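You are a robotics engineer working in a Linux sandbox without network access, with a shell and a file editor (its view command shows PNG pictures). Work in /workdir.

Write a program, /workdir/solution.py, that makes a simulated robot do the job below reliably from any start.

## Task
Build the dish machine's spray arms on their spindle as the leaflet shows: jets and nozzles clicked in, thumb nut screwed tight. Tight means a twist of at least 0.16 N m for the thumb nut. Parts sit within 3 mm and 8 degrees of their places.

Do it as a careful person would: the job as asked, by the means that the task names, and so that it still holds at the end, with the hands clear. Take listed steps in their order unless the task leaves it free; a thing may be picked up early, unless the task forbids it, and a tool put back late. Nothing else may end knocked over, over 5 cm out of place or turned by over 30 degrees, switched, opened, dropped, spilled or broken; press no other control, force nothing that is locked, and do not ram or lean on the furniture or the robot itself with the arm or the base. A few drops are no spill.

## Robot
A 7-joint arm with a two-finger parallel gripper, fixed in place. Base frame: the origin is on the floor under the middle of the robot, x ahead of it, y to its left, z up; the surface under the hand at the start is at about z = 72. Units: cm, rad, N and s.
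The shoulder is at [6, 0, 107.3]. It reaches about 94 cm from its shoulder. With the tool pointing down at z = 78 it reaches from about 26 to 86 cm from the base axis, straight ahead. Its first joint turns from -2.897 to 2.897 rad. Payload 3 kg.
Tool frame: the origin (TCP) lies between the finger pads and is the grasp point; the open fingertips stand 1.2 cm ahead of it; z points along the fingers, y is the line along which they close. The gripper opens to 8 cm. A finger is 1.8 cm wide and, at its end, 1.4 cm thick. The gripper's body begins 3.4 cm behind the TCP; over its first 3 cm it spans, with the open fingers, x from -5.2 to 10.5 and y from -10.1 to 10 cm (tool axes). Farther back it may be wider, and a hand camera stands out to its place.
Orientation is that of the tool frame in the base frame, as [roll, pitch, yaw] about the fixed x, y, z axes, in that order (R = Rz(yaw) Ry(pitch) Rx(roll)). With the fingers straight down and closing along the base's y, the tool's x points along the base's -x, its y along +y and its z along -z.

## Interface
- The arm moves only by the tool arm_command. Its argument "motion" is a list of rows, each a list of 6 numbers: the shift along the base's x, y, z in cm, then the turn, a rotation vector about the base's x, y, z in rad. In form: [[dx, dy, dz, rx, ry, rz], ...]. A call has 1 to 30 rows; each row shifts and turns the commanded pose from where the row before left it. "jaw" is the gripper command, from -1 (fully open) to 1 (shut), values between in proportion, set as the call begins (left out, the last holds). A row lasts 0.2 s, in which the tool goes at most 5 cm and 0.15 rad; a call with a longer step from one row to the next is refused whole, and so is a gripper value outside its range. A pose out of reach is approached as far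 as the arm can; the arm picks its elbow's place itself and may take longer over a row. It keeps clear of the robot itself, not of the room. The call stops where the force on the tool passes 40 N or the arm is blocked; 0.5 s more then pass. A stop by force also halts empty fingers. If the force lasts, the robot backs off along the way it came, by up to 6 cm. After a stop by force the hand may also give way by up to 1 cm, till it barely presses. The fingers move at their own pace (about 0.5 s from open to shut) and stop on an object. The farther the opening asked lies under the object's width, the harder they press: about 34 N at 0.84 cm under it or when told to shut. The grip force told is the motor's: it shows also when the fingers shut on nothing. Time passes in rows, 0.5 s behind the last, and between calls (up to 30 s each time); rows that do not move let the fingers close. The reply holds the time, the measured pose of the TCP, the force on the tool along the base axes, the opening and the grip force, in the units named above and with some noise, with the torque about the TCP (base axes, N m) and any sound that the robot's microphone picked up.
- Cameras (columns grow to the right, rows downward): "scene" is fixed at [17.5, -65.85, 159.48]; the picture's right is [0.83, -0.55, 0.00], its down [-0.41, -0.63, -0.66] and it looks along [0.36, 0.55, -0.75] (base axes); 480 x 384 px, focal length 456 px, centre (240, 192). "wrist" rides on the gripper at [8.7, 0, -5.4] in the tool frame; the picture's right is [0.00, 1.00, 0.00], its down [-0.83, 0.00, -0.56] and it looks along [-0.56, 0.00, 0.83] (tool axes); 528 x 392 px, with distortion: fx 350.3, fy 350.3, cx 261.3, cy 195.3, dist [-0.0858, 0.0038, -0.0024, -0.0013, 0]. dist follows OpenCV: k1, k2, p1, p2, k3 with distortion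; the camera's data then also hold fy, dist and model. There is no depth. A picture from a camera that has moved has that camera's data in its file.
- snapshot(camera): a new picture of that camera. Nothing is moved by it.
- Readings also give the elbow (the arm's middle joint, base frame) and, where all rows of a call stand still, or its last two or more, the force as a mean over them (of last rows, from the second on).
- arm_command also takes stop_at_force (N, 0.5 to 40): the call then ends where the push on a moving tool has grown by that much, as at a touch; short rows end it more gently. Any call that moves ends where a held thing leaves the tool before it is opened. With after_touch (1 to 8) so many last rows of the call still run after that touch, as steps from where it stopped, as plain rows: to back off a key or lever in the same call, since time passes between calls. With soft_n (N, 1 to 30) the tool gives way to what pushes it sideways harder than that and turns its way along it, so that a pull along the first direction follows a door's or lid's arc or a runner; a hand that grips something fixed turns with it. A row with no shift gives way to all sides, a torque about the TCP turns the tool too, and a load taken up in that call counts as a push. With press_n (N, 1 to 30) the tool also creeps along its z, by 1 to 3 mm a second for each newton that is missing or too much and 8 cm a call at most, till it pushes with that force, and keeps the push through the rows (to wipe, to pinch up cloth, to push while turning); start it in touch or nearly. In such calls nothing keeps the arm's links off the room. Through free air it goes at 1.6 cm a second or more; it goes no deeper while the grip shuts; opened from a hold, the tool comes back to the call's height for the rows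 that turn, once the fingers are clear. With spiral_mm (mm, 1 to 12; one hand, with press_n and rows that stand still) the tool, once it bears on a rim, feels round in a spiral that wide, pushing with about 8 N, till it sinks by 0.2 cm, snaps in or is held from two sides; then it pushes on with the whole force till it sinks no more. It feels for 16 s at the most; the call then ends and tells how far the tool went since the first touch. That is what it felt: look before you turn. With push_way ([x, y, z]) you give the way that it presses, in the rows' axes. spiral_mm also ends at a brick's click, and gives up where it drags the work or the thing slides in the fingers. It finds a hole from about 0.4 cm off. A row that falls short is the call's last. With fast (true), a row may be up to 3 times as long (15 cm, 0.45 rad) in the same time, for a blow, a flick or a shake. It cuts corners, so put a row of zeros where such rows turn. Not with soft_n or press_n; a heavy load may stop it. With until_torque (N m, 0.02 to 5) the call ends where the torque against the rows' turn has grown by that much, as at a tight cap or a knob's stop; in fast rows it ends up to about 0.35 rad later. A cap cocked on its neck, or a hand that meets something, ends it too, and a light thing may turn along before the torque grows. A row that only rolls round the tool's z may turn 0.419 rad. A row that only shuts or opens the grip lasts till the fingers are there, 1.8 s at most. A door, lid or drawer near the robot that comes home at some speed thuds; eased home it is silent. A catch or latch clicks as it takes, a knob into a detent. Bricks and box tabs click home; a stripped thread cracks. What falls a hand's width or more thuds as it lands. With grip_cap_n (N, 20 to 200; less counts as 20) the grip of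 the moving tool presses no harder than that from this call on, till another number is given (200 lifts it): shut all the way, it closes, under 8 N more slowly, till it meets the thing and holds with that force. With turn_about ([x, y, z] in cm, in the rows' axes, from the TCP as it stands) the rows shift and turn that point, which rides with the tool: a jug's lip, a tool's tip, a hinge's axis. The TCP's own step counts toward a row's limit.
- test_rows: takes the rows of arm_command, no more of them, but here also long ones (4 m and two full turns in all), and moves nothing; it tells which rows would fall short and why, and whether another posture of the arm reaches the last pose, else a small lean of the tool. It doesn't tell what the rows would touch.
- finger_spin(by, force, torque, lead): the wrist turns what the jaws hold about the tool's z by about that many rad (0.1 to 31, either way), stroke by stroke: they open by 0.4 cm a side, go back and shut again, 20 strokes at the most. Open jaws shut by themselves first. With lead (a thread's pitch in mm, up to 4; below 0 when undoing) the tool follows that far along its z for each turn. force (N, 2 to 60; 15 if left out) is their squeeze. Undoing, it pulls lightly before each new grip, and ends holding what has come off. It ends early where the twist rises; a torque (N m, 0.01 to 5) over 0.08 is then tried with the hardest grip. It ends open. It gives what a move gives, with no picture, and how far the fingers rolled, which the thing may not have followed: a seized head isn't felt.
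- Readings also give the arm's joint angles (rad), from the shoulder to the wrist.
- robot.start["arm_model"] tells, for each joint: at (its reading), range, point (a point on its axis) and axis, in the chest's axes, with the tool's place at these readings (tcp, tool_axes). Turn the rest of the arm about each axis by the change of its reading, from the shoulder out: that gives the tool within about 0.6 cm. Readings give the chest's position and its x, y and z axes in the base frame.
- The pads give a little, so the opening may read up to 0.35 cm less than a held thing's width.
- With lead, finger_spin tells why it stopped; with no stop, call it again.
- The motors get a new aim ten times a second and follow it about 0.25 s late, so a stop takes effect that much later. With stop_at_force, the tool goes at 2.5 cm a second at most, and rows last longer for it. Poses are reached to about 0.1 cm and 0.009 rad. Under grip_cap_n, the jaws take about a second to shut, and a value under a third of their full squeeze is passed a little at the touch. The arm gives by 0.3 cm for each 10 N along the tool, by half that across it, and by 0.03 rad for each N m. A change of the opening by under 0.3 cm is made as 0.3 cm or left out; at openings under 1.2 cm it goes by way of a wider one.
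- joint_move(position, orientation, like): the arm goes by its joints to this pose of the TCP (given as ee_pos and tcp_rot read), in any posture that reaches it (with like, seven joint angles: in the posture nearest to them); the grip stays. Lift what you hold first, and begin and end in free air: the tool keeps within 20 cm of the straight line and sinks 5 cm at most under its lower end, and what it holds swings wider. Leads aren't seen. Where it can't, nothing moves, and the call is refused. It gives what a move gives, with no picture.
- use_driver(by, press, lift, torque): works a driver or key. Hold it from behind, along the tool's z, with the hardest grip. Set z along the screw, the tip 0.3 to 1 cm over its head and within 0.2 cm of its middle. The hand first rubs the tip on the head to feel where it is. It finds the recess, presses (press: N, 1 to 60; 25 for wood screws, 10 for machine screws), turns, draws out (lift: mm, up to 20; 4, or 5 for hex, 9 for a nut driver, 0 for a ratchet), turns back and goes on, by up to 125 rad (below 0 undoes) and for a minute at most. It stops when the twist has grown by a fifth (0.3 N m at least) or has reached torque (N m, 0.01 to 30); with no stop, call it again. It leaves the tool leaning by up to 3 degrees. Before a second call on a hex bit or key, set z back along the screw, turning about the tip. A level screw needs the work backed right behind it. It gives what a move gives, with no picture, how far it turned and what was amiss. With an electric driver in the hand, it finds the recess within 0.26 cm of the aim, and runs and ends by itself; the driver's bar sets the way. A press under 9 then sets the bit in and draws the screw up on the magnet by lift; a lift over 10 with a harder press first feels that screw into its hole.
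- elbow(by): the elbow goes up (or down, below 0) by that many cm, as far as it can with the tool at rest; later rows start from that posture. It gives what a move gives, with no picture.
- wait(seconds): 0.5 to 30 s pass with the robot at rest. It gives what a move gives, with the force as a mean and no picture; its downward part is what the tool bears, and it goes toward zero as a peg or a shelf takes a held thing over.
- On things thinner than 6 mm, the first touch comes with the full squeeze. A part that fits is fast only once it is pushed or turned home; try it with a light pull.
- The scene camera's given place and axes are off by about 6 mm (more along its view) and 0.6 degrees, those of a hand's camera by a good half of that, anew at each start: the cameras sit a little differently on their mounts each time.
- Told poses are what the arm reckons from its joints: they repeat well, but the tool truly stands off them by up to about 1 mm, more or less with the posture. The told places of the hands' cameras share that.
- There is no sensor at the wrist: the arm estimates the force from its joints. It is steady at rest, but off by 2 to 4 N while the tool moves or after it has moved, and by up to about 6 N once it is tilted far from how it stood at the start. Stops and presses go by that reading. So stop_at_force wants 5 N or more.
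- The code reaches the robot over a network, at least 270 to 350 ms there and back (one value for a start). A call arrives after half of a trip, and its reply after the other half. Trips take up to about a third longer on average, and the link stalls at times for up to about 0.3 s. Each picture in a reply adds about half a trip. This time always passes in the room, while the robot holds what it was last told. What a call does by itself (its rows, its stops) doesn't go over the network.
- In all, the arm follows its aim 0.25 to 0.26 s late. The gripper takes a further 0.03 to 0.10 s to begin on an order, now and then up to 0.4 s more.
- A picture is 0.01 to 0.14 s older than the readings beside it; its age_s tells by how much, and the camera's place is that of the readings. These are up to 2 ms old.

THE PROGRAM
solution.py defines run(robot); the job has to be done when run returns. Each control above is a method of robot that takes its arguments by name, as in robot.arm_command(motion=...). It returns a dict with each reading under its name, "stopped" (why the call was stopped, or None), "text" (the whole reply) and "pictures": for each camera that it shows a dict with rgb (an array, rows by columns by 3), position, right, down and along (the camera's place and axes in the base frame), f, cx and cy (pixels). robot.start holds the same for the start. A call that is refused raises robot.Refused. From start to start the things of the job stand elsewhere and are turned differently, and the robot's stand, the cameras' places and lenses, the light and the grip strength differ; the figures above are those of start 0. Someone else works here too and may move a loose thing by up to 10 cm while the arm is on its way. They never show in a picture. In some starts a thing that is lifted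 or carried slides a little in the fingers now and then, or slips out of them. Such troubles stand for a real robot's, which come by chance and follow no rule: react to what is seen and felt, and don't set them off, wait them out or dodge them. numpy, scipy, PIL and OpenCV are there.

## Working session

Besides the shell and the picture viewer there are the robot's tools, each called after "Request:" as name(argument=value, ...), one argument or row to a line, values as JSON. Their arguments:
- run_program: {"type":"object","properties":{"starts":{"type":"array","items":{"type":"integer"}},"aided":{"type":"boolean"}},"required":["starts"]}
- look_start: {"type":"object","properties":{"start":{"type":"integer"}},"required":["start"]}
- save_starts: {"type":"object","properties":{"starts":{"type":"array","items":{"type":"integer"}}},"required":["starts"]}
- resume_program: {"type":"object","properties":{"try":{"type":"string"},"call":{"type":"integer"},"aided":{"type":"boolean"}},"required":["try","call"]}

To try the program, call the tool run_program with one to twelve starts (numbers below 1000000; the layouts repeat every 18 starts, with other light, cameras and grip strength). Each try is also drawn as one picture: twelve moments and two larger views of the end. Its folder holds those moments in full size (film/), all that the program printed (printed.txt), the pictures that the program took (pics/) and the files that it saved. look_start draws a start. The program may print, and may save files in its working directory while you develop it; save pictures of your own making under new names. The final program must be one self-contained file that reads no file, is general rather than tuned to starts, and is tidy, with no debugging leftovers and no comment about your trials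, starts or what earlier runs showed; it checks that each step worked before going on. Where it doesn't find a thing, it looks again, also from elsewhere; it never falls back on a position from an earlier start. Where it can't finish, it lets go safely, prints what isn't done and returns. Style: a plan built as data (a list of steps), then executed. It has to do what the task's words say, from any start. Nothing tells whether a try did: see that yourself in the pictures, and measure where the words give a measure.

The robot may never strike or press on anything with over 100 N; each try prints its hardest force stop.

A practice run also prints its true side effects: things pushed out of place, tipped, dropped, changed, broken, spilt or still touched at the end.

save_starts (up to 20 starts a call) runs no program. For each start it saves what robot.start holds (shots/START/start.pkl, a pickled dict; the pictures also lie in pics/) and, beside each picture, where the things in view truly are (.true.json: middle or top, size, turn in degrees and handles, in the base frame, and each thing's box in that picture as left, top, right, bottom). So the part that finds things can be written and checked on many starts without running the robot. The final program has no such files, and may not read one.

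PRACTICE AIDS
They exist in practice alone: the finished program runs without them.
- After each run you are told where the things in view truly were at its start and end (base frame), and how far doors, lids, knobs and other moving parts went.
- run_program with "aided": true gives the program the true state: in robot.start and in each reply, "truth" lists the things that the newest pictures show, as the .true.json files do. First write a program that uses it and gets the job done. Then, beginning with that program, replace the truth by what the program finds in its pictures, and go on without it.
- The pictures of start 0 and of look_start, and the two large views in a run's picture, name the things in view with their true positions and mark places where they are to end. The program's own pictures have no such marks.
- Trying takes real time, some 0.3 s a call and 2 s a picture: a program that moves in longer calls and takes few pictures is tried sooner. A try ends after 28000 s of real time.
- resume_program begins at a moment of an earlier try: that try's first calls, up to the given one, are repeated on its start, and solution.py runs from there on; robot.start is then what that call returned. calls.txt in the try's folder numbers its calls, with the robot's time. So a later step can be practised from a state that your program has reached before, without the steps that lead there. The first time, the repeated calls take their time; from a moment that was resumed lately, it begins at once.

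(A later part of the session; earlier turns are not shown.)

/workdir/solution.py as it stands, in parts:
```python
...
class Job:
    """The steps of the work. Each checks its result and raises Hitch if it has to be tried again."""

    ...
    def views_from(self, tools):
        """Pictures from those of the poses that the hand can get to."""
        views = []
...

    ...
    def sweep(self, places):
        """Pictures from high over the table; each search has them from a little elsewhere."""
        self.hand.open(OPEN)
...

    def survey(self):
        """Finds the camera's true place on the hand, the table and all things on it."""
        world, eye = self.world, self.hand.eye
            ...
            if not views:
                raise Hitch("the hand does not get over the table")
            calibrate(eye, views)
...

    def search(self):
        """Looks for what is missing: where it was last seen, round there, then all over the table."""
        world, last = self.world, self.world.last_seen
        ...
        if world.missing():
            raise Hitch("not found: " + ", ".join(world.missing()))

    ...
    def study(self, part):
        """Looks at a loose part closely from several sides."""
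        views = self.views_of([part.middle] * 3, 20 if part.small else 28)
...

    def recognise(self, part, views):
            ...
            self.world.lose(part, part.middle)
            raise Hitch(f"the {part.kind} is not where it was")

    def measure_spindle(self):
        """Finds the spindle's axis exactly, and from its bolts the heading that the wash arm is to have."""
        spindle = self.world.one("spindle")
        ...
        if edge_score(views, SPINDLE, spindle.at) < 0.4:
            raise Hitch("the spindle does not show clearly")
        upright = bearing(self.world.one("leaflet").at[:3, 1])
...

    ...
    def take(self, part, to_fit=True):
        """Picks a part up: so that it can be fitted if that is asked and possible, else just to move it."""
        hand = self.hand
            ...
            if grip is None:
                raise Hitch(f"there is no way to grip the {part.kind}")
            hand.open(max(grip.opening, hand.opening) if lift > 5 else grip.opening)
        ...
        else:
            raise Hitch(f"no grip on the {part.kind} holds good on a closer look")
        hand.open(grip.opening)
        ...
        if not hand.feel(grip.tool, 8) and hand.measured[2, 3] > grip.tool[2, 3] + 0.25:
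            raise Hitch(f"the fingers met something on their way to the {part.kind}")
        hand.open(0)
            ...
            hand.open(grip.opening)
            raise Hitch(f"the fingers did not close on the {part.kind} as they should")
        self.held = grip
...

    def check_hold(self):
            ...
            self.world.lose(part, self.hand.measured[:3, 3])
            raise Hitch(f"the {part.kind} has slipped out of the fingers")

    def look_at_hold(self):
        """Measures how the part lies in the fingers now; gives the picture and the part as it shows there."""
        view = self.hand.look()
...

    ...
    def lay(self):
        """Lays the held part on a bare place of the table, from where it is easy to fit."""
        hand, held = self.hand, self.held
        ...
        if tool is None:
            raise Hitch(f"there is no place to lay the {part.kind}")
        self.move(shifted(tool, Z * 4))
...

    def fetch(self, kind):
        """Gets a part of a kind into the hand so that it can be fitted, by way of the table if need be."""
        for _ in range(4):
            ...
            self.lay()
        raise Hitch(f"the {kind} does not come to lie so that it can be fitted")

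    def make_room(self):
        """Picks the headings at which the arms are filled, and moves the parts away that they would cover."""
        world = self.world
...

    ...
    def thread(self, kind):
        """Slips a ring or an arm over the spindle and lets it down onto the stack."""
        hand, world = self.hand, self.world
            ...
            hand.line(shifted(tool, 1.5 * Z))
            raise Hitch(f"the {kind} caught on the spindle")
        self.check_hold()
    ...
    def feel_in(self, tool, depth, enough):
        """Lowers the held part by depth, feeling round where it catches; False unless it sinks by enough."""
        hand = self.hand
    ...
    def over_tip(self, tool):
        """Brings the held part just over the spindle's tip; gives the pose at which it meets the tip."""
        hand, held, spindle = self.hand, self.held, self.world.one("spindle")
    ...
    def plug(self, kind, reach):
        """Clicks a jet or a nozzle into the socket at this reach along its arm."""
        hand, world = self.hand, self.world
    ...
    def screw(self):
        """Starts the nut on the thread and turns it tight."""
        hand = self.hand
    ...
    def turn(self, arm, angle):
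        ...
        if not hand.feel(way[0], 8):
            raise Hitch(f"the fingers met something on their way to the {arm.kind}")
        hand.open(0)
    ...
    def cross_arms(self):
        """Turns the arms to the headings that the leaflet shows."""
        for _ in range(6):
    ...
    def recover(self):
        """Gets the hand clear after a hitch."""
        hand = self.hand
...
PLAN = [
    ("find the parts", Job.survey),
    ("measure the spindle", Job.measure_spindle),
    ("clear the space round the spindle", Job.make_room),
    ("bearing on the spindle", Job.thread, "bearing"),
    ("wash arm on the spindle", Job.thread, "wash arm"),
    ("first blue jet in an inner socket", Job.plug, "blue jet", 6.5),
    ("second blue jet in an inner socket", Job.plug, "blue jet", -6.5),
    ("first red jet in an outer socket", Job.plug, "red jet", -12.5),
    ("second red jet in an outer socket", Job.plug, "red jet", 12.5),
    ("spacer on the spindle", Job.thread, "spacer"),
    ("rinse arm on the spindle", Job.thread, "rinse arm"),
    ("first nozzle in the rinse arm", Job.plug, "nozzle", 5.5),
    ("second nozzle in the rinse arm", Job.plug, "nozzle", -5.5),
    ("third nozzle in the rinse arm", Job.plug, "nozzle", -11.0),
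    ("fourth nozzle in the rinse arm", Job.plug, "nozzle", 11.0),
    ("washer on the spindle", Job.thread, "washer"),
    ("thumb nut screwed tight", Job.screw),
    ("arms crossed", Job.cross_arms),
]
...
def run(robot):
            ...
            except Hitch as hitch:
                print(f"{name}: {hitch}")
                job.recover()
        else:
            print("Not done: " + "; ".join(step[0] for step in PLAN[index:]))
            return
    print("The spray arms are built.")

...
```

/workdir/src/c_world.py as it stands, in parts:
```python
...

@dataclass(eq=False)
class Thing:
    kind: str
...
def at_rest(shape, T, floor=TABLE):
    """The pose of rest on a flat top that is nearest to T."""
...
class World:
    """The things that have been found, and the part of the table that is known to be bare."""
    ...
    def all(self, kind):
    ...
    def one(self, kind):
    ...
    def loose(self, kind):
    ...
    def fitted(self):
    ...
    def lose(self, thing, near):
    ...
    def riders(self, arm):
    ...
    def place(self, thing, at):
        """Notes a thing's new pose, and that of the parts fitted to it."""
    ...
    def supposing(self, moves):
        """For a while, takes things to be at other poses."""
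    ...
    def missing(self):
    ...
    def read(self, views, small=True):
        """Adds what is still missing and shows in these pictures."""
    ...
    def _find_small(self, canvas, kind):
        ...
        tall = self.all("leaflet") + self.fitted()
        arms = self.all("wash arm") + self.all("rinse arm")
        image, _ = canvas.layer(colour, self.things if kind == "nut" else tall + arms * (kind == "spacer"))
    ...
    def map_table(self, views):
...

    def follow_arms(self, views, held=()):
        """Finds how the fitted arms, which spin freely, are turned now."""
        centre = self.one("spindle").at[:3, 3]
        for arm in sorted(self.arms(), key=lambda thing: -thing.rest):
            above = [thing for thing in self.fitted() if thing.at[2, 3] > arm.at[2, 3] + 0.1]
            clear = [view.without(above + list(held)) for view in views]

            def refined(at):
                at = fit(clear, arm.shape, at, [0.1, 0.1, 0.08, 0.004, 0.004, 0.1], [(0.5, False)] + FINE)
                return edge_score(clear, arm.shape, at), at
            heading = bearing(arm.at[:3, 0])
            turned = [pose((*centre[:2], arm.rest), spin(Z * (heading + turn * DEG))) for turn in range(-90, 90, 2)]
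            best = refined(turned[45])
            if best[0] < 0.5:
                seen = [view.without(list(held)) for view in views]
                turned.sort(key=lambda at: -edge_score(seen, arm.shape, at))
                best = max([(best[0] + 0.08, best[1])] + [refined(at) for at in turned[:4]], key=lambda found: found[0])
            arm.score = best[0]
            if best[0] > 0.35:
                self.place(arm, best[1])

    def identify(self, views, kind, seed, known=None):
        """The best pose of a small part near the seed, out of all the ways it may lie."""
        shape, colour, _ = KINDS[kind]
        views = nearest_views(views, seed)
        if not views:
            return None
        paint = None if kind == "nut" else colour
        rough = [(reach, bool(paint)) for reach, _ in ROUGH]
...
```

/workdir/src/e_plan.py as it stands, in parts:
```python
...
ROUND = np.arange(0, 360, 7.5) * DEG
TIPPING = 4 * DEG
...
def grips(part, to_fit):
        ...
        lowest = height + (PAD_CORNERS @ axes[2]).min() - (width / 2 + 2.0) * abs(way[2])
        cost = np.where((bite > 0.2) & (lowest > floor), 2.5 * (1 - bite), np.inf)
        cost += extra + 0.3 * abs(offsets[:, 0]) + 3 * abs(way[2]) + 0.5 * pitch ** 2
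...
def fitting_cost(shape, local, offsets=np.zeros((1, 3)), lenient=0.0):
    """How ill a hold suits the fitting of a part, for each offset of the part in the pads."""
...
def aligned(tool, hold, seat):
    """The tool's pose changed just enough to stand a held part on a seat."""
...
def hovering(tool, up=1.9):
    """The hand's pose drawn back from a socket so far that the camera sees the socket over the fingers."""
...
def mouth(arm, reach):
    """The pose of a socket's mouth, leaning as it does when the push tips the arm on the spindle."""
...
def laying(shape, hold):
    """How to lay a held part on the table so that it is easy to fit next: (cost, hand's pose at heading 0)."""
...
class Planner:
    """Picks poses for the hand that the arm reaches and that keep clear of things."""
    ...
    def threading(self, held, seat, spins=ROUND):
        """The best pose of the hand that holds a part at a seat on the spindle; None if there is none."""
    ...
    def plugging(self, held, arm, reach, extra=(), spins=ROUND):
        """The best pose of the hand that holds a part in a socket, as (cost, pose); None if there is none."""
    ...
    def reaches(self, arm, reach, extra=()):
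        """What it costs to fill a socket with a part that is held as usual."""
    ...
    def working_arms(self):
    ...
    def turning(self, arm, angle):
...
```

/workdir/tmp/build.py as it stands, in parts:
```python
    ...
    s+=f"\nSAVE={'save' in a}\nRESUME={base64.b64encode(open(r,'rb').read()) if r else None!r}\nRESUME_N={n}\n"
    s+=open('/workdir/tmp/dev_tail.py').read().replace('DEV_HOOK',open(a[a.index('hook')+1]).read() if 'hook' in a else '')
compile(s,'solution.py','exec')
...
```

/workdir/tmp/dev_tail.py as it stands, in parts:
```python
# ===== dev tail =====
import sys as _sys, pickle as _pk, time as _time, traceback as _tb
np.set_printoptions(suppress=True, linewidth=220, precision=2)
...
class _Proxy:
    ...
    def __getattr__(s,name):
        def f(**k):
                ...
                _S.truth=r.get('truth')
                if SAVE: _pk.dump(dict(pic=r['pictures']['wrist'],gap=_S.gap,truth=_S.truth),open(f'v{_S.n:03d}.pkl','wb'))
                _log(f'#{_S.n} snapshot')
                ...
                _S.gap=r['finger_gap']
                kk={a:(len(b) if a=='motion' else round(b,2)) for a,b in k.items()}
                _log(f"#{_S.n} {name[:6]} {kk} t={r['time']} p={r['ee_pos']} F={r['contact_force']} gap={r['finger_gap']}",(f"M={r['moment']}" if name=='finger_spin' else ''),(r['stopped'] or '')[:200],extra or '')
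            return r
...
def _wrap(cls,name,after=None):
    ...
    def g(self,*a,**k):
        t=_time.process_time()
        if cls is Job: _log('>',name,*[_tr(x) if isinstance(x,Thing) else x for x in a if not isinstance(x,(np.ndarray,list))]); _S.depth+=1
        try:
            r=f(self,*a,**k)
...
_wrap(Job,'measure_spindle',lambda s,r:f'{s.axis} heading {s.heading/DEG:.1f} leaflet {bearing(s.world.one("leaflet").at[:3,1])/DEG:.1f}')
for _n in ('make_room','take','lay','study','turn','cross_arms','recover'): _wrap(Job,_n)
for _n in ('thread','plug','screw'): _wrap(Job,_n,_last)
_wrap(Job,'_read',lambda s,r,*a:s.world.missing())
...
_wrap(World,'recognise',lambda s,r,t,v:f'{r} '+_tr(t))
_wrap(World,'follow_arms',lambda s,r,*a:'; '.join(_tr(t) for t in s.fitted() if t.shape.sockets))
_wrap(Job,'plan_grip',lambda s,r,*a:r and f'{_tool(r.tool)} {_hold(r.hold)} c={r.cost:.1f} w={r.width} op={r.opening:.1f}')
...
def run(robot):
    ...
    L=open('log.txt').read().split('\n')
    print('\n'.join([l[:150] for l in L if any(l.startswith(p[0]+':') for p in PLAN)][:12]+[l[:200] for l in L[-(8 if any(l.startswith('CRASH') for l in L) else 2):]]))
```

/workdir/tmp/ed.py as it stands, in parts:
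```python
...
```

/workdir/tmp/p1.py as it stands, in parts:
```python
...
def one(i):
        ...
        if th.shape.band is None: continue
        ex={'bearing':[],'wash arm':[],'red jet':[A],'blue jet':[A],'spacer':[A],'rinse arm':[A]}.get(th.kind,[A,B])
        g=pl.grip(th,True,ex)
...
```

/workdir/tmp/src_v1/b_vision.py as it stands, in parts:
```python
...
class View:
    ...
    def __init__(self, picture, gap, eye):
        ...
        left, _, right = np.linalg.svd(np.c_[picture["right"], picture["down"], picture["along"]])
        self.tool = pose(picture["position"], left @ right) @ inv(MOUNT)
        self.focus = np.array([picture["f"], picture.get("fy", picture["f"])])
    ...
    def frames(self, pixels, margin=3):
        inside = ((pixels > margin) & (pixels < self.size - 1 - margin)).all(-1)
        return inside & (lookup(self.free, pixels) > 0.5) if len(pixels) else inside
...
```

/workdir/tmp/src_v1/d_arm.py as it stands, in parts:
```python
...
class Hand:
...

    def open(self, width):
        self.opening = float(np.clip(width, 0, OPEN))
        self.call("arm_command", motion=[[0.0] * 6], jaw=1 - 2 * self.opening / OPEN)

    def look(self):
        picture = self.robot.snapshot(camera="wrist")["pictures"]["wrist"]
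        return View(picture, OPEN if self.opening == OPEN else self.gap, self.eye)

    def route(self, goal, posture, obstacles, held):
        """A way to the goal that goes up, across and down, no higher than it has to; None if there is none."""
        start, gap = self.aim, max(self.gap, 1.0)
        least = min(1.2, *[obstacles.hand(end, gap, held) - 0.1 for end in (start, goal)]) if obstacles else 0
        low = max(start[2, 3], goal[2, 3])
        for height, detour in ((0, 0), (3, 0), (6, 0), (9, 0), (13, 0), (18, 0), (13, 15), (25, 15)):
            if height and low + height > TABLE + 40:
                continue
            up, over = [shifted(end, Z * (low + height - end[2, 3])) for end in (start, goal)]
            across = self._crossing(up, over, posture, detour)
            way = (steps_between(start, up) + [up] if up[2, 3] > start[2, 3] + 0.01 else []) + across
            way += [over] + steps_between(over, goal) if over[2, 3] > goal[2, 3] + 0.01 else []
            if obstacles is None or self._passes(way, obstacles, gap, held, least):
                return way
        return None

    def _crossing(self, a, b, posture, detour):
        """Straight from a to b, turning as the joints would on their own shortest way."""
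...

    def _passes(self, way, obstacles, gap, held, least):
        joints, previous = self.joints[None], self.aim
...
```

```bash
cd /workdir && export OMP_NUM_THREADS=1 OPENBLAS_NUM_THREADS=1 && python - <<'E'
exec(open('tmp/ed.py').read())
sub(E,"(bite > 0.2)","(bite > 0.13)")
cut(D,"    def open(self","    def look(",'''    def open(self, width):
        width = float(np.clip(width, 0, OPEN))
        if width != self.opening:
            self.opening = width
            self.call("arm_command", motion=[[0.0] * 6], jaw=1 - 2 * width / OPEN)

''')
cut(D,"    def route(","    def _crossing",'''    def route(self, goal, posture, obstacles, held):
        """A way to the goal that goes up, across and down, no higher than it has to; None if there is none."""
        start = self.aim
        low = max(start[2, 3], goal[2, 3])
        for height, detour in ((0, 0), (3, 0), (6, 0), (9, 0), (13, 0), (18, 0), (13, 15), (25, 15)):
            if height and low + height > TABLE + 40:
                continue
            up, over = [shifted(end, Z * (low + height - end[2, 3])) for end in (start, goal)]
            across = self._crossing(up, over, posture, detour)
            way = (steps_between(start, up) + [up] if up[2, 3] > start[2, 3] + 0.01 else []) + across
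            way += [over] + steps_between(over, goal) if over[2, 3] > goal[2, 3] + 0.01 else []
            if obstacles is None or self._passes(way, obstacles, held):
                return way
        return None

''')
cut(D,"    def _passes(",None,'''    def _passes(self, way, obstacles, held):
        """Whether the joints can follow a way, with room that may be scant only near its ends."""
        joints, previous, gap = self.joints[None], self.aim, max(self.gap, 1.0)
        ends = [(end, min(obstacles.hand(end, gap, held), 0.6) - 0.15) for end in (self.aim, way[-1])]
        for T in way:
            for between in steps_between(previous, T, 2.5, 0.1):
                wanted = min(room + 0.15 * norm((between - end)[:2, 3]) + norm(turn_between(end, between))
                             for end, room in ends)
                if obstacles.hand(between, gap, held) < min(wanted, 1.2):
                    return False
            joints, error = self.chain.approach(T[None], joints, 5, margin=0.02)
            if error[0] > 0.02 or obstacles.links(self.chain.forward(joints)[1][0]) < 1:
                return False
            previous = T
        return True

    def travel(self, goal, obstacles, held=None):
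        """Goes to a pose by a clear way, and lifts the elbow there if it has sunk."""
        (posture,), (strain,) = self.chain.postures([goal], self.joints)
        if strain == np.inf or (obstacles and obstacles.hand(goal, max(self.gap, 1.0), held) < -0.2):
            raise Hitch("the hand has no room or no reach where it is to go")
        way = self.route(goal, posture, obstacles, held)
        if way is None:
            self.unwind(goal, posture)
            way = self.route(goal, posture, obstacles, held)
        if way is None:
            raise Hitch("there is no clear way for the hand")
        self.glide(way)
        sunk = self.chain.forward(posture[None])[1][0, 3, 2] - self.reply["elbow"][2]
        if sunk > 2:
            self.call("elbow", by=float(sunk))
            self.creep(goal)

    def unwind(self, goal, posture):
        """Goes high over the table and there, by the joints, into a posture like the one wanted at the goal."""
        self.follow(steps_between(self.aim, shifted(self.aim, Z * max(0, TABLE + 36 - self.aim[2, 3]))))
        if self.measured[2, 3] < TABLE + 24:
            raise Hitch("the hand does not get high enough to change the arm's posture")
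        outward = unit(goal[:3, 3] * (1, 1, 0))
        stations = np.array([pose(reach * outward + Z * (TABLE + 36), goal[:3, :3]) for reach in (56, 62, 50, 68, 44)])
        joints, error = self.chain.approach(stations, np.tile(posture, (len(stations), 1)), 30, 0.1, 0.3)
        best = (error > 0.004).argmin()
        self.call("joint_move", position=stations[best, :3, 3].tolist(), like=joints[best].tolist(),
                  orientation=Rotation.from_matrix(goal[:3, :3]).as_euler("xyz").tolist())
        self.aim = self.measured
''')
cut(C,"    def follow_arms(","    def identify(",'''    def follow_arms(self, views, held=()):
        """Finds how the fitted arms, which spin freely, are turned now."""
        centre = self.one("spindle").at[:3, 3]
        views = [view.without(held) for view in views if view.shows(centre + 7 * Z, -120)[0]]
        for arm in sorted(self.arms() if views else [], key=lambda thing: -thing.rest):
            above = [thing for thing in self.fitted() if thing.at[2, 3] > arm.at[2, 3] + 0.1]
            clear = [view.without(above) for view in views]

            def refined(at):
                at = fit(clear, arm.shape, at, [0.1, 0.1, 0.08, 0.004, 0.004, 0.1], [(0.5, False)] + FINE)
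                return edge_score(clear, arm.shape, at), at

            def filled(at):
                return sum(paint_score(views, rider.shape, at @ inv(arm.at) @ rider.at, rider.colour)
                           for rider in self.riders(arm))
            heading = bearing(arm.at[:3, 0])
            turned = [pose((*centre[:2], arm.rest), spin(Z * (heading + turn * DEG))) for turn in range(-90, 90, 2)]
            arm.score, at = refined(turned[45])
            if arm.score < 0.5:
                turned.sort(key=lambda at: -edge_score(views, arm.shape, at))
                arm.score, at = max([(arm.score + 0.08, at)] + [refined(at) for at in turned[:4]],
                                    key=lambda found: found[0])
            if norm(turn_between(arm.at, at)) > 20 * DEG and filled(at @ HALF_TURN) > filled(at) + 0.4:
                at = at @ HALF_TURN
            if arm.score > 0.35:
                self.place(arm, at)

''')
sub(C,'''@dataclass(eq=False)
class Thing''','''HALF_TURN = pose(axes=spin(Z * math.pi))


@dataclass(eq=False)
class Thing''')
sub(B,'''        inside = ((pixels > margin) & (pixels < self.size - 1 - margin)).all(-1)''','''        inside = ((pixels > margin) & (pixels < self.size - 1 - margin)).all(-1)''')
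sub(C,"views = [view.without(held) for view in views if view.shows(centre + 7 * Z, -120)[0]]","views = [view.without(held) for view in views if view.frames(view.project(centre[None] + 7 * Z), -150)[0]]")
E
cat > src/f_job.py <<'E'


# --------------------------------------------------------------------- job

# Places of the hand for looking over the table: (distance, bearing from the middle of the work).
SWEEPS = [[(48, -27), (48, 0), (48, 27), (68, 24), (68, 0), (68, -24)],
          [(66, -48), (44, -54), (36, -18), (36, 18), (44, 54), (66, 48), (76, 14), (76, -14)]]
HOSTS = {"red jet": "wash arm", "blue jet": "wash arm", "nozzle": "rinse arm"}
# The kinds of part that are fetched while one arm, or both, stand on the spindle.
LATER = {"red jet": 1, "blue jet": 1, "spacer": 1, "rinse arm": 1, "nozzle": 2, "washer": 2, "nut": 2}
FEELERS = [0 * X] + [0.14 * level(k * 60 * DEG) for k in (0, 3, 1, 4, 2, 5)]
DITHER = (0, 0, 0.08, -0.08, 0, 0.15, -0.15)
LEAD_MM, TIGHT_NM = 1.25, 0.24


class Job:
    """The steps of the work. Each checks its result and raises Hitch if it has to be tried again."""

    def __init__(self, robot):
        self.hand, self.world = Hand(robot), World()
        self.planner = Planner(self.hand, self.world)
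        scene = robot.start["pictures"]["scene"]
        eye, along = np.array(scene["position"]), np.array(scene["along"])
        self.ahead = bearing(eye + along * (TABLE - eye[2]) / along[2])
        self.held = None
        self.top = TABLE + BOSS
        self.heading = 0.0
        self.ghosts = []
        self.searches = self.misses = 0

    @property
    def axis(self):
        return self.world.one("spindle").at[:3, 3]

    def on_spindle(self, height, heading=0.0):
        return pose((*self.axis[:2], height), spin(Z * heading))

    def to_come(self, kind):
        """The arms that are not on the spindle yet but will be when a part of this kind is fetched."""
        return self.ghosts[len(self.world.arms()):LATER.get(kind, 0)]

    def move(self, goal):
        if self.held:
            self.hand.travel(goal, self.planner.obstacles(self.held.part), (self.held.part.shape, self.held.hold))
        else:
            self.hand.travel(goal, self.planner.obstacles() if self.world.all("leaflet") else None)

    # Looking

    def views_from(self, tools):
        """Pictures from those of the poses that the hand can get to."""
        views = []
        for tool in tools:
            with contextlib.suppress(Hitch):
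                self.move(tool)
                self.hand.open(OPEN)
                views.append(self.hand.look())
        return views

    def views_of(self, points, distance):
        self.free_hand()
        views = []
        for point in points:
            tool = self.planner.viewpoint(point, distance, views)
            views += self.views_from([] if tool is None else [tool])
        return views

    def sweep(self, places):
        """Pictures from high over the table; each search has them from a little elsewhere."""
        self.free_hand()
        aside = 9 * math.sin(2.4 * self.searches)
        headings = [self.ahead + (degrees + aside) * DEG for _, degrees in places]
        return self.views_from([pose(reach * level(heading) + Z * (TABLE + 32), hand_axes(heading, -15 * DEG))
                                for (reach, _), heading in zip(places, headings)])

    def survey(self):
        """Finds the camera's true place on the hand, the table and all things on it."""
        world, eye = self.world, self.hand.eye
        if not len(world.bare):
            views = self.sweep(SWEEPS[0])
            if not views:
                raise Hitch("the hand does not get over the table")
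            calibrate(eye, views)
            for view in views:
                view.layers.clear()
            world.map_table(views)
            world.read(views, small=False)
            true_up(eye, views, [thing for thing in world.things if thing.kind != "leaflet"])
            world.read(views)
        self.search()

    def search(self):
        """Looks for what is missing: where it was last seen, round there, then all over the table."""
        world, last = self.world, self.world.last_seen
        rounds = [] if last is None else [[last, last], [last + 15 * level(k * math.pi / 2) for k in range(4)]]
        for points in rounds:
            if world.missing():
                self._read(self.views_of(points, 33))
        for places in SWEEPS:
            if world.missing():
                self.searches += 1
                self._read(self.sweep(places))
        if world.missing():
            raise Hitch("not found: " + ", ".join(world.missing()))

    def _read(self, views):
        if views:
            self.world.map_table(views)
            if self.world.arms():
                self.world.follow_arms(views)
            self.world.read(views)

    def study(self, part):
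        """Looks at a loose part closely from several sides."""
        self.recognise(part, self.views_of([part.middle] * 3, 20 if part.small else 28))
        part.studied = True

    def recognise(self, part, views):
        if not self.world.recognise(part, views):
            self.world.lose(part, part.middle)
            raise Hitch(f"the {part.kind} is not where it was")

    def measure_spindle(self):
        """Finds the spindle's axis exactly, and from its bolts the heading that the wash arm is to have."""
        spindle = self.world.one("spindle")
        views = self.views_of([self.axis + 5 * Z] * 2, 24)
        views = [view.without([thing for thing in self.world.things if thing.small]) for view in views]
        spindle.at = fit(views, SPINDLE, spindle.at, [0.5, 0.5, 0.02, 1e-3, 1e-3, 1e-3], FINE)
        if edge_score(views, SPINDLE, spindle.at) < 0.4:
            raise Hitch("the spindle does not show clearly")
        upright = bearing(self.world.one("leaflet").at[:3, 1])
        self.heading = max(upright + np.arange(-44, 45) * DEG,
                           key=lambda heading: edge_score(views, BOLTS, self.on_spindle(TABLE, heading)))
        spindle.at = self.on_spindle(TABLE, self.heading)

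    # Taking and laying down

    def plan_grip(self, part, to_fit, near=None):
        grip = to_fit and self.planner.grip(part, True, near=near)
        return grip or self.planner.grip(part, False, near=near)

    def uncover(self, part):
        """Moves another part away, or turns the arms, so that the fingers can get at a part."""
        world, planner = self.world, self.planner
        for other in sorted(world.things, key=lambda other: norm(other.middle - part.middle))[1:7]:
            if (other.shape.band and not other.fitted and planner.grip(part, False, without=[other])
                    and planner.grip(other, False)):
                self.take(other, to_fit=False)
                return self.lay()
        arms, across = world.arms(), bearing(part.middle - self.axis) + math.pi / 2
        settings = itertools.product(*[[bearing(arm.at[:3, 0]), *(across + np.array([0, 25, -25, 50, -50]) * DEG)]
                                       for arm in arms])
        for headings in settings:
            with world.supposing([(arm, self.on_spindle(arm.rest, heading)) for arm, heading in zip(arms, headings)]):
                grip = planner.grip(part, False)
            if grip:
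                return self.set_arms(headings, 6 * DEG)

    def take(self, part, to_fit=True):
        """Picks a part up: so that it can be fitted if that is asked and possible, else just to move it."""
        hand = self.hand
        grip = self.plan_grip(part, to_fit)
        if not part.studied and (grip is None or grip.cost > 4 or part.shape is NUT):
            self.study(part)
            grip = self.plan_grip(part, to_fit)
        if grip is None:
            part.studied = False
            self.uncover(part)
            grip = self.plan_grip(part, to_fit)
        views = []
        for lift in (10, 3.5, 3.5, 3.5):
            if grip is None:
                raise Hitch(f"there is no way to grip the {part.kind}")
            hand.open(min(grip.opening, hand.opening))
            self.move(shifted(grip.tool, Z * lift))
            hand.open(grip.opening)
            views.append(hand.look())
            self.world.follow_arms(views[-1:])
            self.recognise(part, views)
            before, grip = grip.tool, self.plan_grip(part, to_fit, grip.tool)
            if grip and lift < 5 and norm(turn_between(before, grip.tool)) < 0.3:
                break
        else:
            raise Hitch(f"no grip on the {part.kind} holds good on a closer look")
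        self.close_on(grip)
        hand.rise(5, 1.0)
        self.look_at_hold()

    def close_on(self, grip):
        hand, part = self.hand, grip.part
        hand.open(grip.opening)
        hand.line(shifted(grip.tool, Z * 3))
        hand.aim = hand.measured
        if not hand.feel(grip.tool, 8) and hand.measured[2, 3] > grip.tool[2, 3] + 0.25:
            part.studied = False
            raise Hitch(f"the fingers met something on their way to the {part.kind}")
        hand.open(0)
        if not 0.6 * min(grip.width, part.shape.width) < hand.gap < grip.width + 0.4:
            hand.open(grip.opening)
            part.studied = False
            raise Hitch(f"the fingers did not close on the {part.kind} as they should")
        grip.hold = shifted(grip.hold, apply(inv(hand.measured), grip.tool[:3, 3]) * (1, 0, 1))
        self.held, self.misses = grip, 0

    def check_hold(self):
        if self.hand.gap < 0.2:
            part, self.held = self.held.part, None
            self.world.lose(part, self.hand.measured[:3, 3])
            raise Hitch(f"the {part.kind} has slipped out of the fingers")

    def look_at_hold(self):
        """Measures how the part lies in the fingers now; gives the picture and the part as it shows there."""
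        view = self.hand.look()
        self.check_hold()
        held = self.held
        held.part.score, held.hold = fit_held(view, held.part.shape, held.hold)
        return view, Thing(held.part.kind, view.tool @ held.hold)

    def holds_well(self):
        """Whether the held part lies in the fingers so that it can be fitted."""
        shape, hold = self.held.part.shape, self.held.hold
        return (abs(hold[1, 2]) < 0.1 and abs(self.hand.gap - shape.width) < 0.45 and self.misses < 4
                and fitting_cost(shape, hold, lenient=0.2)[0] < np.inf)

    def let_go(self, play=1.2):
        self.hand.open(max(self.held.width, self.hand.gap) + play)
        self.held = None

    def lay(self):
        """Lays the held part on a bare place of the table, from where it is easy to fit."""
        hand, held = self.hand, self.held
        part, extra = held.part, self.to_come(held.part.kind)
        tool = self.planner.spot(held, extra)
        tool = self.planner.spot(held, extra, choosy=False) if tool is None else tool
        if tool is None:
            raise Hitch(f"there is no place to lay the {part.kind}")
        self.move(shifted(tool, Z * 4))
        self.look_at_hold()
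        tool = pose((*tool[:2, 3], 0), spin(Z * bearing(np.cross(tool[:3, 1], Z)))) @ laying(part.shape, held.hold)[1]
        hand.line(shifted(tool, Z * 2))
        hand.feel(tool, 6, 0.2)
        self.check_hold()
        part.at, part.studied = at_rest(part.shape, hand.measured @ held.hold), False
        self.let_go()
        hand.rise(6)

    def free_hand(self):
        if self.held:
            self.lay()

    def fetch(self, kind):
        """Gets a part of a kind into the hand so that it can be fitted, by way of the table if need be."""
        for _ in range(5):
            if self.held and self.held.part.kind == kind and self.holds_well():
                return self.held
            self.free_hand()
            if not self.world.loose(kind):
                self.search()
            self.take(min(self.world.loose(kind), key=lambda part: norm(part.middle - self.hand.aim[:3, 3])))
        raise Hitch(f"the {kind} does not come to lie so that it can be fitted")

    def make_room(self):
        """Picks the headings at which the arms are filled, and moves the parts away that they would cover."""
        world = self.world
        self.ghosts = self.ghosts or self.planner.working_arms()
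        for kind in LATER:
            for _ in range(3 * KINDS[kind][2]):
                self.free_hand()
                self.search()
                covered = [part for part in world.loose(kind) if norm((part.middle - self.axis)[:2]) < 32
                           and self.planner.grip(part, True, self.to_come(kind)) is None]
                if not covered:
                    break
                self.take(min(covered, key=lambda part: norm(part.middle - self.hand.aim[:3, 3])), to_fit=False)
        self.free_hand()

    # Turning the arms

    def set_arms(self, headings, within):
        """Turns the fitted arms, the lower one first, till they stand at these headings."""
        arms = self.world.arms()
        for _ in range(8):
            self.world.follow_arms(self.views_of([self.axis + 8 * Z], 32))
            turns = [(arm, wrap(heading - bearing(arm.at[:3, 0]), math.pi)) for arm, heading in zip(arms, headings)]
            turns = [(arm, turn) for arm, turn in turns if abs(turn) > within]
            if not turns:
                return
            options = [(arm, angle) for arm, turn in turns
                       for angle in (turn, turn - math.copysign(math.pi, turn), turn / 2)]
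            for arm, angle in options + [(arms[-1], math.pi / 4), (arms[-1], -math.pi / 4)]:
                way = self.planner.turning(arm, angle)
                if way:
                    self.turn(arm, angle, way)
                    break
        raise Hitch("the arms do not come to their headings")

    def turn(self, arm, angle, way):
        hand, bar = self.hand, arm.shape.bar
        hand.open(bar + 1.6)
        self.move(shifted(way[0], 5 * Z))
        if not hand.feel(way[0], 8):
            raise Hitch(f"the fingers met something on their way to the {arm.kind}")
        hand.open(bar + 0.3)
        hand.glide(way[1:] + way[-1:] * 3)
        hand.open(bar + 1.6)
        self.world.place(arm, arm.at @ pose(axes=spin(Z * angle)))
        hand.rise(8)

    def cross_arms(self):
        """Turns the arms to the headings that the leaflet shows."""
        self.set_arms([self.heading, self.heading + math.pi / 2], 3 * DEG)

    # Fitting

    def over_tip(self, spins=ROUND, heading=0.0):
        """Brings the held part just over the spindle's tip; gives the pose at which it meets the tip."""
        hand, held, spindle = self.hand, self.held, self.world.one("spindle")
        seat = self.on_spindle(TABLE + TIP - 0.5, heading)
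        tool = self.planner.threading(held, seat, spins)
        tool = self.planner.threading(held, seat) if tool is None else tool
        if tool is None:
            self.lay()
            raise Hitch(f"the {held.part.kind} can't be brought over the spindle as it is held")
        self.move(shifted(tool, Z * 2.7))
        view, shown = self.look_at_hold()
        if not self.holds_well():
            raise Hitch(f"the {held.part.kind} has slid in the fingers")
        views = [view.without([shown] + self.world.fitted())]
        at = fit(views, SPINDLE, spindle.at, [0.03, 0.03, 0.02, 1e-3, 1e-3, 1e-3], FINE[1:])
        tool = aligned(tool, held.hold, shifted(at, Z * TIP))
        hand.line(shifted(tool, Z * 1.2), 1.0)
        hand.creep(shifted(tool, Z * 0.5))
        hand.aim = hand.measured
        return tool

    def feel_in(self, tool, depth, enough):
        """Lowers the held part by depth, feeling round where it catches; False unless it sinks by enough."""
        hand = self.hand
        for aside in FEELERS:
            start = shifted(tool, aside)
            if aside.any():
                hand.creep(shifted(start, Z * min(0.3, hand.measured[2, 3] + 0.25 - tool[2, 3])))
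            hand.feel(shifted(start, -depth * Z), 8, 0.2)
            self.check_hold()
            if hand.measured[2, 3] < tool[2, 3] - enough:
                return True
        return False

    def thread(self, kind):
        """Slips a ring or an arm over the spindle and lets it down onto the stack."""
        hand, world = self.hand, self.world
        held = self.fetch(kind)
        part = held.part
        ghosts = [ghost for ghost in self.ghosts if ghost.kind == kind]
        tool = self.over_tip((0, math.pi), bearing(ghosts[0].at[:3, 0])) if ghosts else self.over_tip()
        obstacles = self.planner.obstacles(part)
        depth = TABLE + TIP - self.top
        depth = next((down - 0.1 for down in np.arange(1.6, depth, 0.1)
                      if obstacles.body(shifted(tool, -down * Z)) < 0.3
                      or obstacles.fingers(shifted(tool, -down * Z), held.width + 1) < 0.05), depth)
        if not self.feel_in(tool, depth, min(depth - 0.25, TIP - SHOULDER + 0.5)):
            hand.line(shifted(tool, 1.5 * Z))
            self.misses += 2
            raise Hitch(f"the {kind} caught on the spindle")
        seat = self.on_spindle(self.top, bearing((hand.measured @ held.hold)[:3, 0]))
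        self.let_go()
        part.at, part.rest, part.fitted = seat, self.top, True
        hand.line(shifted(tool, 3 * Z))
        hand.open(OPEN)
        if not self.sits(part, [hand.look()]) and not self.sits(part, self.views_of([part.middle] * 2, 20)):
            world.lose(part, self.axis)
            raise Hitch(f"the {kind} does not show in its place")
        self.top += part.shape.high[2]

    def sits(self, part, views):
        """Whether the pictures show a fitted part in its place."""
        self.world.follow_arms(views)
        above = [thing for thing in self.world.fitted() if thing.at[2, 3] > part.at[2, 3] + 0.1]
        views = [view.without(above) for view in views]
        at = fit(views, part.shape, part.at, [0.1, 0.1, 0.15, 0.03, 0.03, 0.02], FINE)
        part.score = agreement(views, part.shape, at, part.colour)
        return part.score > 0.33 and norm((at - part.at)[:3, 3]) < 0.3

    def plug(self, kind, reach):
        """Clicks a jet or a nozzle into the socket at this reach along its arm."""
        hand, world = self.hand, self.world
        arm = world.one(HOSTS[kind])
        if self.planner.reaches(arm, reach) == np.inf:
            self.set_arms([bearing(ghost.at[:3, 0]) for ghost in self.ghosts], 4 * DEG)
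        part = self.fetch(kind).part
        stem = -part.shape.low[2]
        tool = self.over_socket(arm, reach)
        hand.heard = ""
        for force in (13, 20, 28):
            hand.feel(shifted(tool, -Z * (stem + TIPPING * abs(reach) + 0.6)), force, 0.1)
            self.check_hold()
            if "snap" in hand.heard or not self.over_mouth(arm, reach):
                break
        hand.aim = hand.measured
        if "snap" not in hand.heard:
            hand.line(shifted(hand.aim, Z * (tool[2, 3] + 1.0 - hand.aim[2, 3])), 0.3)
            self.misses += 1
            raise Hitch(f"the {kind} did not click in")
        self.let_go()
        hand.line(shifted(hand.aim, Z * 1.5), 0.3)
        hand.line(shifted(tool, Z * 2.2), 1.0)
        part.at, part.host, part.fitted = arm.at @ pose((reach, 0, arm.shape.seat)), arm, True
        self.sits(part, [hand.look()])

    def over_socket(self, arm, reach):
        """Brings the held part's stem just over a socket; gives the pose at which its end meets the mouth."""
        hand, held, world = self.hand, self.held, self.world
        for up in (5.0, 1.9, 1.9, 1.9):
            found = self.planner.plugging(held, arm, reach)
            if found is None:
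                self.lay()
                raise Hitch(f"the socket for the {held.part.kind} is out of reach")
            planned, tool = mouth(arm, reach), found[1]
            self.move(shifted(hovering(tool), Z * (up - 1.9)))
            view, shown = self.look_at_hold()
            world.follow_arms([view], [shown])
            if not self.holds_well():
                raise Hitch(f"the {held.part.kind} has slid in the fingers")
            if up < 2 and norm((mouth(arm, reach) - planned)[:3, 3]) < 0.6:
                break
        views = [view.without([shown] + world.riders(arm))]
        guess = arm.at @ pose((reach, 0, arm.shape.seat))
        seen = fit(views, arm.shape.socket, guess, [0.1, 0.1, 0.002, 1e-3, 1e-3, 5e-3], FINE)
        dither = DITHER[self.misses % len(DITHER)] * unit(tool[:3, 2] * (1, 1, 0))
        target = shifted(mouth(arm, reach), (seen - guess)[:3, 3] + dither)
        tool = aligned(tool, held.hold @ pose(held.part.shape.low * Z), target)
        hand.line(shifted(tool, Z * 1.0), 1.5)
        for up in (0.6, 0.25):
            hand.creep(shifted(tool, Z * up))
        hand.aim = hand.measured
        return tool

    def over_mouth(self, arm, reach):
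        """Whether the arm, tipped by the push, has stayed under the held stem."""
        view, held = self.hand.look(), self.held
        shown = Thing(held.part.kind, view.tool @ held.hold)
        views = [view.without([shown])]
        edge = math.copysign(1.4, reach) * X

        def tipped_arm(heading):
            return self.on_spindle(arm.rest, heading) @ nudged(np.eye(4), np.r_[0, 0, 0, Y * TIPPING * np.sign(reach)], edge)
        under = bearing((shown.at[:3, 3] - self.axis) * reach)
        asides = np.arange(-1.5, 1.51, 0.1)
        scores = [edge_score(views, arm.shape, tipped_arm(under + aside / abs(reach))) for aside in asides]
        self.aside = asides[np.argmax(scores)], max(scores)
        return abs(self.aside[0]) < 0.35

    def screw(self):
        """Starts the nut on the thread and turns it tight."""
        hand = self.hand
        held = self.fetch("nut")
        tool = self.over_tip()
        hand.feel(shifted(tool, -0.6 * Z), 5, 0.08)
        for _ in range(4):
            reply = hand.call("finger_spin", by=31, force=15, torque=TIGHT_NM, lead=LEAD_MM)
            hand.look()
            if reply["stopped"]:
                break
        hand.aim, part = hand.measured, held.part
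        hand.opening = None
        self.let_go(2.0)
        part.at, part.fitted = self.on_spindle(self.top), True
        hand.rise(4)
        hand.open(OPEN)
        self.sits(part, [hand.look()])

    def recover(self):
        """Gets the hand clear after a hitch."""
        hand = self.hand
        hand.aim = hand.measured
        with contextlib.suppress(Hitch):
            if self.held:
                self.check_hold()
        with contextlib.suppress(Hitch):
            if hand.aim[2, 3] < TABLE + 25:
                hand.rise(4)


PLAN = [
    ("find the parts", Job.survey),
    ("measure the spindle", Job.measure_spindle),
    ("clear the space round the spindle", Job.make_room),
    ("bearing on the spindle", Job.thread, "bearing"),
    ("wash arm on the spindle", Job.thread, "wash arm"),
    ("first blue jet in an inner socket", Job.plug, "blue jet", 6.5),
    ("second blue jet in an inner socket", Job.plug, "blue jet", -6.5),
    ("first red jet in an outer socket", Job.plug, "red jet", -12.5),
    ("second red jet in an outer socket", Job.plug, "red jet", 12.5),
    ("spacer on the spindle", Job.thread, "spacer"),
    ("rinse arm on the spindle", Job.thread, "rinse arm"),
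    ("first nozzle in the rinse arm", Job.plug, "nozzle", 5.5),
    ("second nozzle in the rinse arm", Job.plug, "nozzle", -5.5),
    ("third nozzle in the rinse arm", Job.plug, "nozzle", -11.0),
    ("fourth nozzle in the rinse arm", Job.plug, "nozzle", 11.0),
    ("washer on the spindle", Job.thread, "washer"),
    ("arms crossed", Job.cross_arms),
    ("thumb nut screwed tight", Job.screw),
    ("arms still crossed", Job.cross_arms),
]
TRIES = 8


def run(robot):
    job = Job(robot)
    for index, (name, action, *arguments) in enumerate(PLAN):
        for _ in range(TRIES):
            try:
                action(job, *arguments)
                break
            except Hitch as hitch:
                print(f"{name}: {hitch}")
                job.recover()
        else:
            with contextlib.suppress(Hitch):
                job.free_hand()
            print("Not done: " + "; ".join(step[0] for step in PLAN[index:]))
            return
    print("The spray arms are built.")
E
python - <<'E'
exec(open('tmp/ed.py').read())
T='tmp/dev_tail.py'
sub(T,"for _n in ('make_room','take','lay','study','turn','cross_arms','recover'): _wrap(Job,_n)","for _n in ('make_room','take','lay','study','turn','cross_arms','recover','uncover','set_arms'): _wrap(Job,_n)\n_wrap(Job,'sits',lambda s,r,p,v:f'{r} '+_tr(p))\n_wrap(Job,'over_mouth',lambda s,r,*a:f'{r} {np.array(s.aside)}')\n_wrap(Job,'over_socket',lambda s,r,*a:_tool(r)+f' ERR {(s.hand.measured-r)[:3,3]} rel={wrap(bearing(r[:3,2])-bearing(s.axis-r[:3,3]))/DEG:.0f}')\n_wrap(Job,'over_tip',lambda s,r,*a:_tool(r)+f' ERR {(s.hand.measured-r)[:3,3]}')")
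sub(T,"for _n in ('thread','plug','screw'): _wrap(Job,_n,_last)","for _n in ('thread','plug','screw'): _wrap(Job,_n)")
sub(T,"if cls is Job: _log('>',name,*[","if cls is Job and name not in ('plan_grip','look_at_hold','sits','over_mouth'): _log('>',name,*[")
sub(T,"if not isinstance(x,(np.ndarray,list))]); _S.depth+=1","if not isinstance(x,(np.ndarray,list))])\n        if cls is Job: _S.depth+=1")
sub(T,"round(b,2)) for","np.round(b,2)) for")
sub(T,"(r['stopped'] or '')[:200],extra or '')","(r['stopped'] or '')[:200].split(': the force on the tool changed')[0],[e for e in extra if not e.startswith('stopped')] or '')")
sub(T,"_wrap(World,'follow_arms',lambda s,r,*a:'; '.join(_tr(t) for t in s.fitted() if t.shape.sockets))","_wrap(World,'follow_arms',lambda s,r,*a:'; '.join(re.sub(r'@.*?tilt=\\d+','',_tr(t),1) for t in s.arms()))")
sub(T,"import sys as _sys,","import re, sys as _sys,")
sub(T,"print('\\n'.join([l[:150] for l in L if any(l.startswith(p[0]+':') for p in PLAN)][:12]","print('\\n'.join([l[:110] for l in L if any(l.startswith(p[0]+':') for p in PLAN)][:8]")
E
python tmp/undef.py; python tmp/build.py save
```

```text
unused local around __init__
unused local start __init__
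unused local face __init__
unused local middle __init__
unused local out __init__
unused local way __init__
unused local stops __init__
unused local around bore_score
unused local rows calibrate
unused local light calibrate
unused local fingers calibrate
unused local spread __init__
unused local spread nearest_views
unused local centre follow_arms
unused local above follow_arms
unused local heading follow_arms
unused local band closings
unused local first closings
unused local tilts laying
unused local wash_arm working_arms
unused local heading working_arms
unused local laid spot
unused local centre turning
unused local turns turning
unused local end turning
unused local reach turning
unused local heading turning
unused local aside sweep
unused local ghosts make_room
unused globals {'RESUME', 'RESUME_N', 'SAVE', 'run'}
unused methods ['creep']
long lines [886, 930, 1354, 1854]
2146 lines
```

```bash
cd /workdir && python tmp/undef.py | grep -v "unused local"; df -h /workdir | tail -1; du -sh runs
```

```text
unused globals {'RESUME', 'RESUME_N', 'SAVE', 'run'}
unused methods []
long lines [913, 957, 1402, 1956]
/dev/vda        252G  2.0G   80G   3% /
535M	runs
```

Request:
run_program(
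  starts=[21,26,32],
  aided=true,
)

```text
start 21: the program ran to its end; ended at 1519 s after 586 calls; force stops 0; side effects: none; picture: runs/017_start21/film.png
truly, at the start (base frame, cm): wash arm middle [72.2, 2.8, 73.2], turned 88.0 degrees; arm spacer middle [57.7, -23.8, 73.1], turned 74.0 degrees; rinse arm middle [65.5, -43.4, 73.0], turned -90.0 degrees; thrust washer middle [51.5, -42.6, 74.8], turned -56.0 degrees; red jet middle [46.2, 8.8, 73.0], turned -165.0 degrees; blue jet middle [42.8, -21.7, 73.0], turned 88.0 degrees; blue jet middle [70.9, -20.8, 73.0], turned 168.0 degrees; red jet middle [47.1, -13.1, 73.0], turned -71.0 degrees; rinse nozzle middle [63.7, -10.6, 72.7], turned 61.0 degrees; rinse nozzle middle [73.2, -50.0, 72.7], turned 151.0 degrees; rinse nozzle middle [52.7, -24.4, 72.7], turned 61.0 degrees; rinse nozzle middle [51.2, -57.6, 72.7], turned 144.0 degrees; thumb nut middle [65.6, -21.9, 72.8], turned -12.0 degrees; nozzle rack middle [46.9, -40.8, 73.3], turned -56.0 degrees
truly, at the end (base frame, cm): wash arm middle [61.4, -16.0, 77.7], turned 91.0 degrees; arm spacer middle [61.5, -16.0, 80.0], turned 56.0 degrees; rinse arm middle [61.4, -16.0, 82.1], turned 179.0 degrees; thrust washer middle [61.5, -16.0, 83.3], turned -53.0 degrees; red jet middle [61.6, -28.5, 78.6], turned -142.0 degrees; blue jet middle [61.3, -9.5, 78.6], turned -179.0 degrees; blue jet middle [61.5, -22.5, 78.6], turned 146.0 degrees; red jet middle [61.2, -3.5, 78.6], turned 114.0 degrees; rinse nozzle middle [55.9, -15.9, 82.9], turned -64.0 degrees; rinse nozzle middle [66.9, -16.1, 82.9], turned 80.0 degrees; rinse nozzle middle [72.4, -16.2, 82.9], turned 31.0 degrees; rinse nozzle middle [50.4, -15.8,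 82.9], turned 179.0 degrees; thumb nut middle [61.5, -16.0, 84.4], turned 6.0 degrees; jet rack middle [57.5, 10.0, 73.2], turned -90.0 degrees; nozzle rack middle [46.9, -40.8, 73.3], turned -56.0 degrees; spray arm leaflet middle [90.9, -28.7, 85.3], turned -90.0 degrees
clear the space round the spindle: the nut is not where it was
clear the space round the spindle: there is no clear way for the hand
fourth nozzle in the rinse arm: the nozzle did not click in
fourth nozzle in the rinse arm: the nozzle did not click in
fourth nozzle in the rinse arm: the nozzle did not click in
fourth nozzle in the rinse arm: the nozzle did not click in
The spray arms are built.

start 26: the program ran to its end; ended at 881 s after 409 calls; force stops 0; side effects: none; picture: runs/017_start26/film.png
truly, at the start (base frame, cm): arm bearing middle [49.8, 19.1, 72.5], turned 116.0 degrees; wash arm middle [62.7, 5.8, 73.2], turned -170.0 degrees; arm spacer middle [71.7, 15.9, 73.1], turned -65.0 degrees; rinse arm middle [44.5, -27.8, 73.0], turned 64.0 degrees; thrust washer middle [65.3, -31.0, 74.8], turned -90.0 degrees; red jet middle [51.4, 36.7, 73.0], turned 42.0 degrees; blue jet middle [64.4, 38.8, 73.0], turned 125.0 degrees; blue jet middle [76.4, 20.6, 73.0], turned 175.0 degrees; red jet middle [54.1, -2.5, 73.0], turned 149.0 degrees; rinse nozzle middle [54.8, -7.7, 72.7], turned -125.0 degrees; rinse nozzle middle [70.7, -14.3, 72.7], turned 0.0 degrees; rinse nozzle middle [78.0, -21.4, 72.7], turned -86.0 degrees; rinse nozzle middle [72.7, -33.6, 72.7], turned 71.0 degrees; thumb nut middle [68.4, -39.9, 72.8], turned -30.0 degrees
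truly, at the end (base frame, cm): wash arm middle [66.4, -1.0, 77.7], turned 134.0 degrees; rinse arm middle [66.5, -1.0, 82.1], turned -129.0 degrees; thrust washer middle [65.3, -31.0, 74.8], turned -90.0 degrees; red jet middle [75.1, -9.9, 78.6], turned -127.0 degrees; rinse nozzle middle [47.3, 33.1, 72.8], turned -60.0 degrees; rinse nozzle middle [49.2, -41.1, 72.8], turned -120.0 degrees; rinse nozzle middle [38.5, -50.2, 72.8], turned -150.0 degrees; thumb nut middle [68.4, -39.9, 72.8], turned -30.0 degrees; jet rack middle [62.5, 25.0, 73.2], turned -90.0 degrees
second nozzle in the rinse arm: the nozzle did not click in
second nozzle in the rinse arm: the nozzle did not click in
second nozzle in the rinse arm: the nozzle has slid in the fingers
second nozzle in the rinse arm: the nozzle did not click in
second nozzle in the rinse arm: the nozzle did not click in
second nozzle in the rinse arm: the nozzle did not click in
second nozzle in the rinse arm: the nozzle has slid in the fingers
second nozzle in the rinse arm: the nozzle did not click in
Not done: second nozzle in the rinse arm; third nozzle in the rinse arm; fourth nozzle in the rinse arm; washer on the spindle; arms crossed; thumb nut screwed tight; arms still crossed

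start 32: the program ran to its end; ended at 1041 s after 472 calls; force stops 0; side effects: none; picture: runs/017_start32/film.png
truly, at the start (base frame, cm): arm bearing middle [48.5, 14.0, 72.5], turned 1.0 degrees; wash arm middle [72.7, 19.4, 73.2], turned -84.0 degrees; arm spacer middle [55.3, 2.8, 73.1], turned 157.0 degrees; rinse arm middle [64.6, -28.9, 73.0], turned -84.0 degrees; thrust washer middle [52.9, -37.1, 74.8], turned -91.0 degrees; red jet middle [43.3, 11.0, 73.0], turned -171.0 degrees; blue jet middle [65.0, 4.5, 73.0], turned -69.0 degrees; blue jet middle [45.7, 26.1, 73.0], turned -24.0 degrees; red jet middle [51.5, -10.7, 73.0], turned 162.0 degrees; rinse nozzle middle [77.1, -20.2, 72.7], turned -142.0 degrees; rinse nozzle middle [73.2, -19.9, 72.7], turned 42.0 degrees; rinse nozzle middle [58.9, -46.4, 72.7], turned -164.0 degrees; rinse nozzle middle [49.7, -16.3, 72.7], turned 136.0 degrees; thumb nut middle [71.9, -4.0, 72.8], turned -162.0 degrees
truly, at the end (base frame, cm): wash arm middle [61.5, -6.0, 77.7], turned -141.0 degrees; arm spacer middle [61.5, -6.0, 80.0], turned 158.0 degrees; rinse arm middle [43.0, -38.2, 74.7], turned -37.0 degrees; thrust washer middle [53.4, -38.8, 74.5], turned -98.0 degrees; red jet middle [51.8, -13.9, 78.6], turned -82.0 degrees; blue jet middle [56.4, -10.1, 78.6], turned -175.0 degrees; blue jet middle [66.5, -1.9, 78.6], turned 122.0 degrees; red jet middle [71.2, 1.8, 78.6], turned 118.0 degrees; rinse nozzle middle [54.2, -55.9, 72.8], turned 120.0 degrees; rinse nozzle middle [43.0, -52.2, 72.8], turned -120.0 degrees; rinse nozzle middle [38.5, -35.0, 74.8], turned -133.0 degrees; rinse nozzle middle [34.4, -46.7, 72.8], turned 30.0 degrees; thumb nut middle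 [57.1, 40.0, 72.8], turned -134.0 degrees; nozzle rack middle [50.1, -33.1, 73.3], turned -91.0 degrees
second blue jet in an inner socket: the blue jet is not where it was
second nozzle in the rinse arm: the nozzle did not click in
second nozzle in the rinse arm: the socket for the nozzle is out of reach
second nozzle in the rinse arm: the socket for the nozzle is out of reach
second nozzle in the rinse arm: the nozzle did not click in
second nozzle in the rinse arm: the socket for the nozzle is out of reach
second nozzle in the rinse arm: the nozzle did not click in
second nozzle in the rinse arm: the socket for the nozzle is out of reach
Not done: second nozzle in the rinse arm; third nozzle in the rinse arm; fourth nozzle in the rinse arm; washer on the spindle; arms crossed; thumb nut screwed tight; arms still crossed
```

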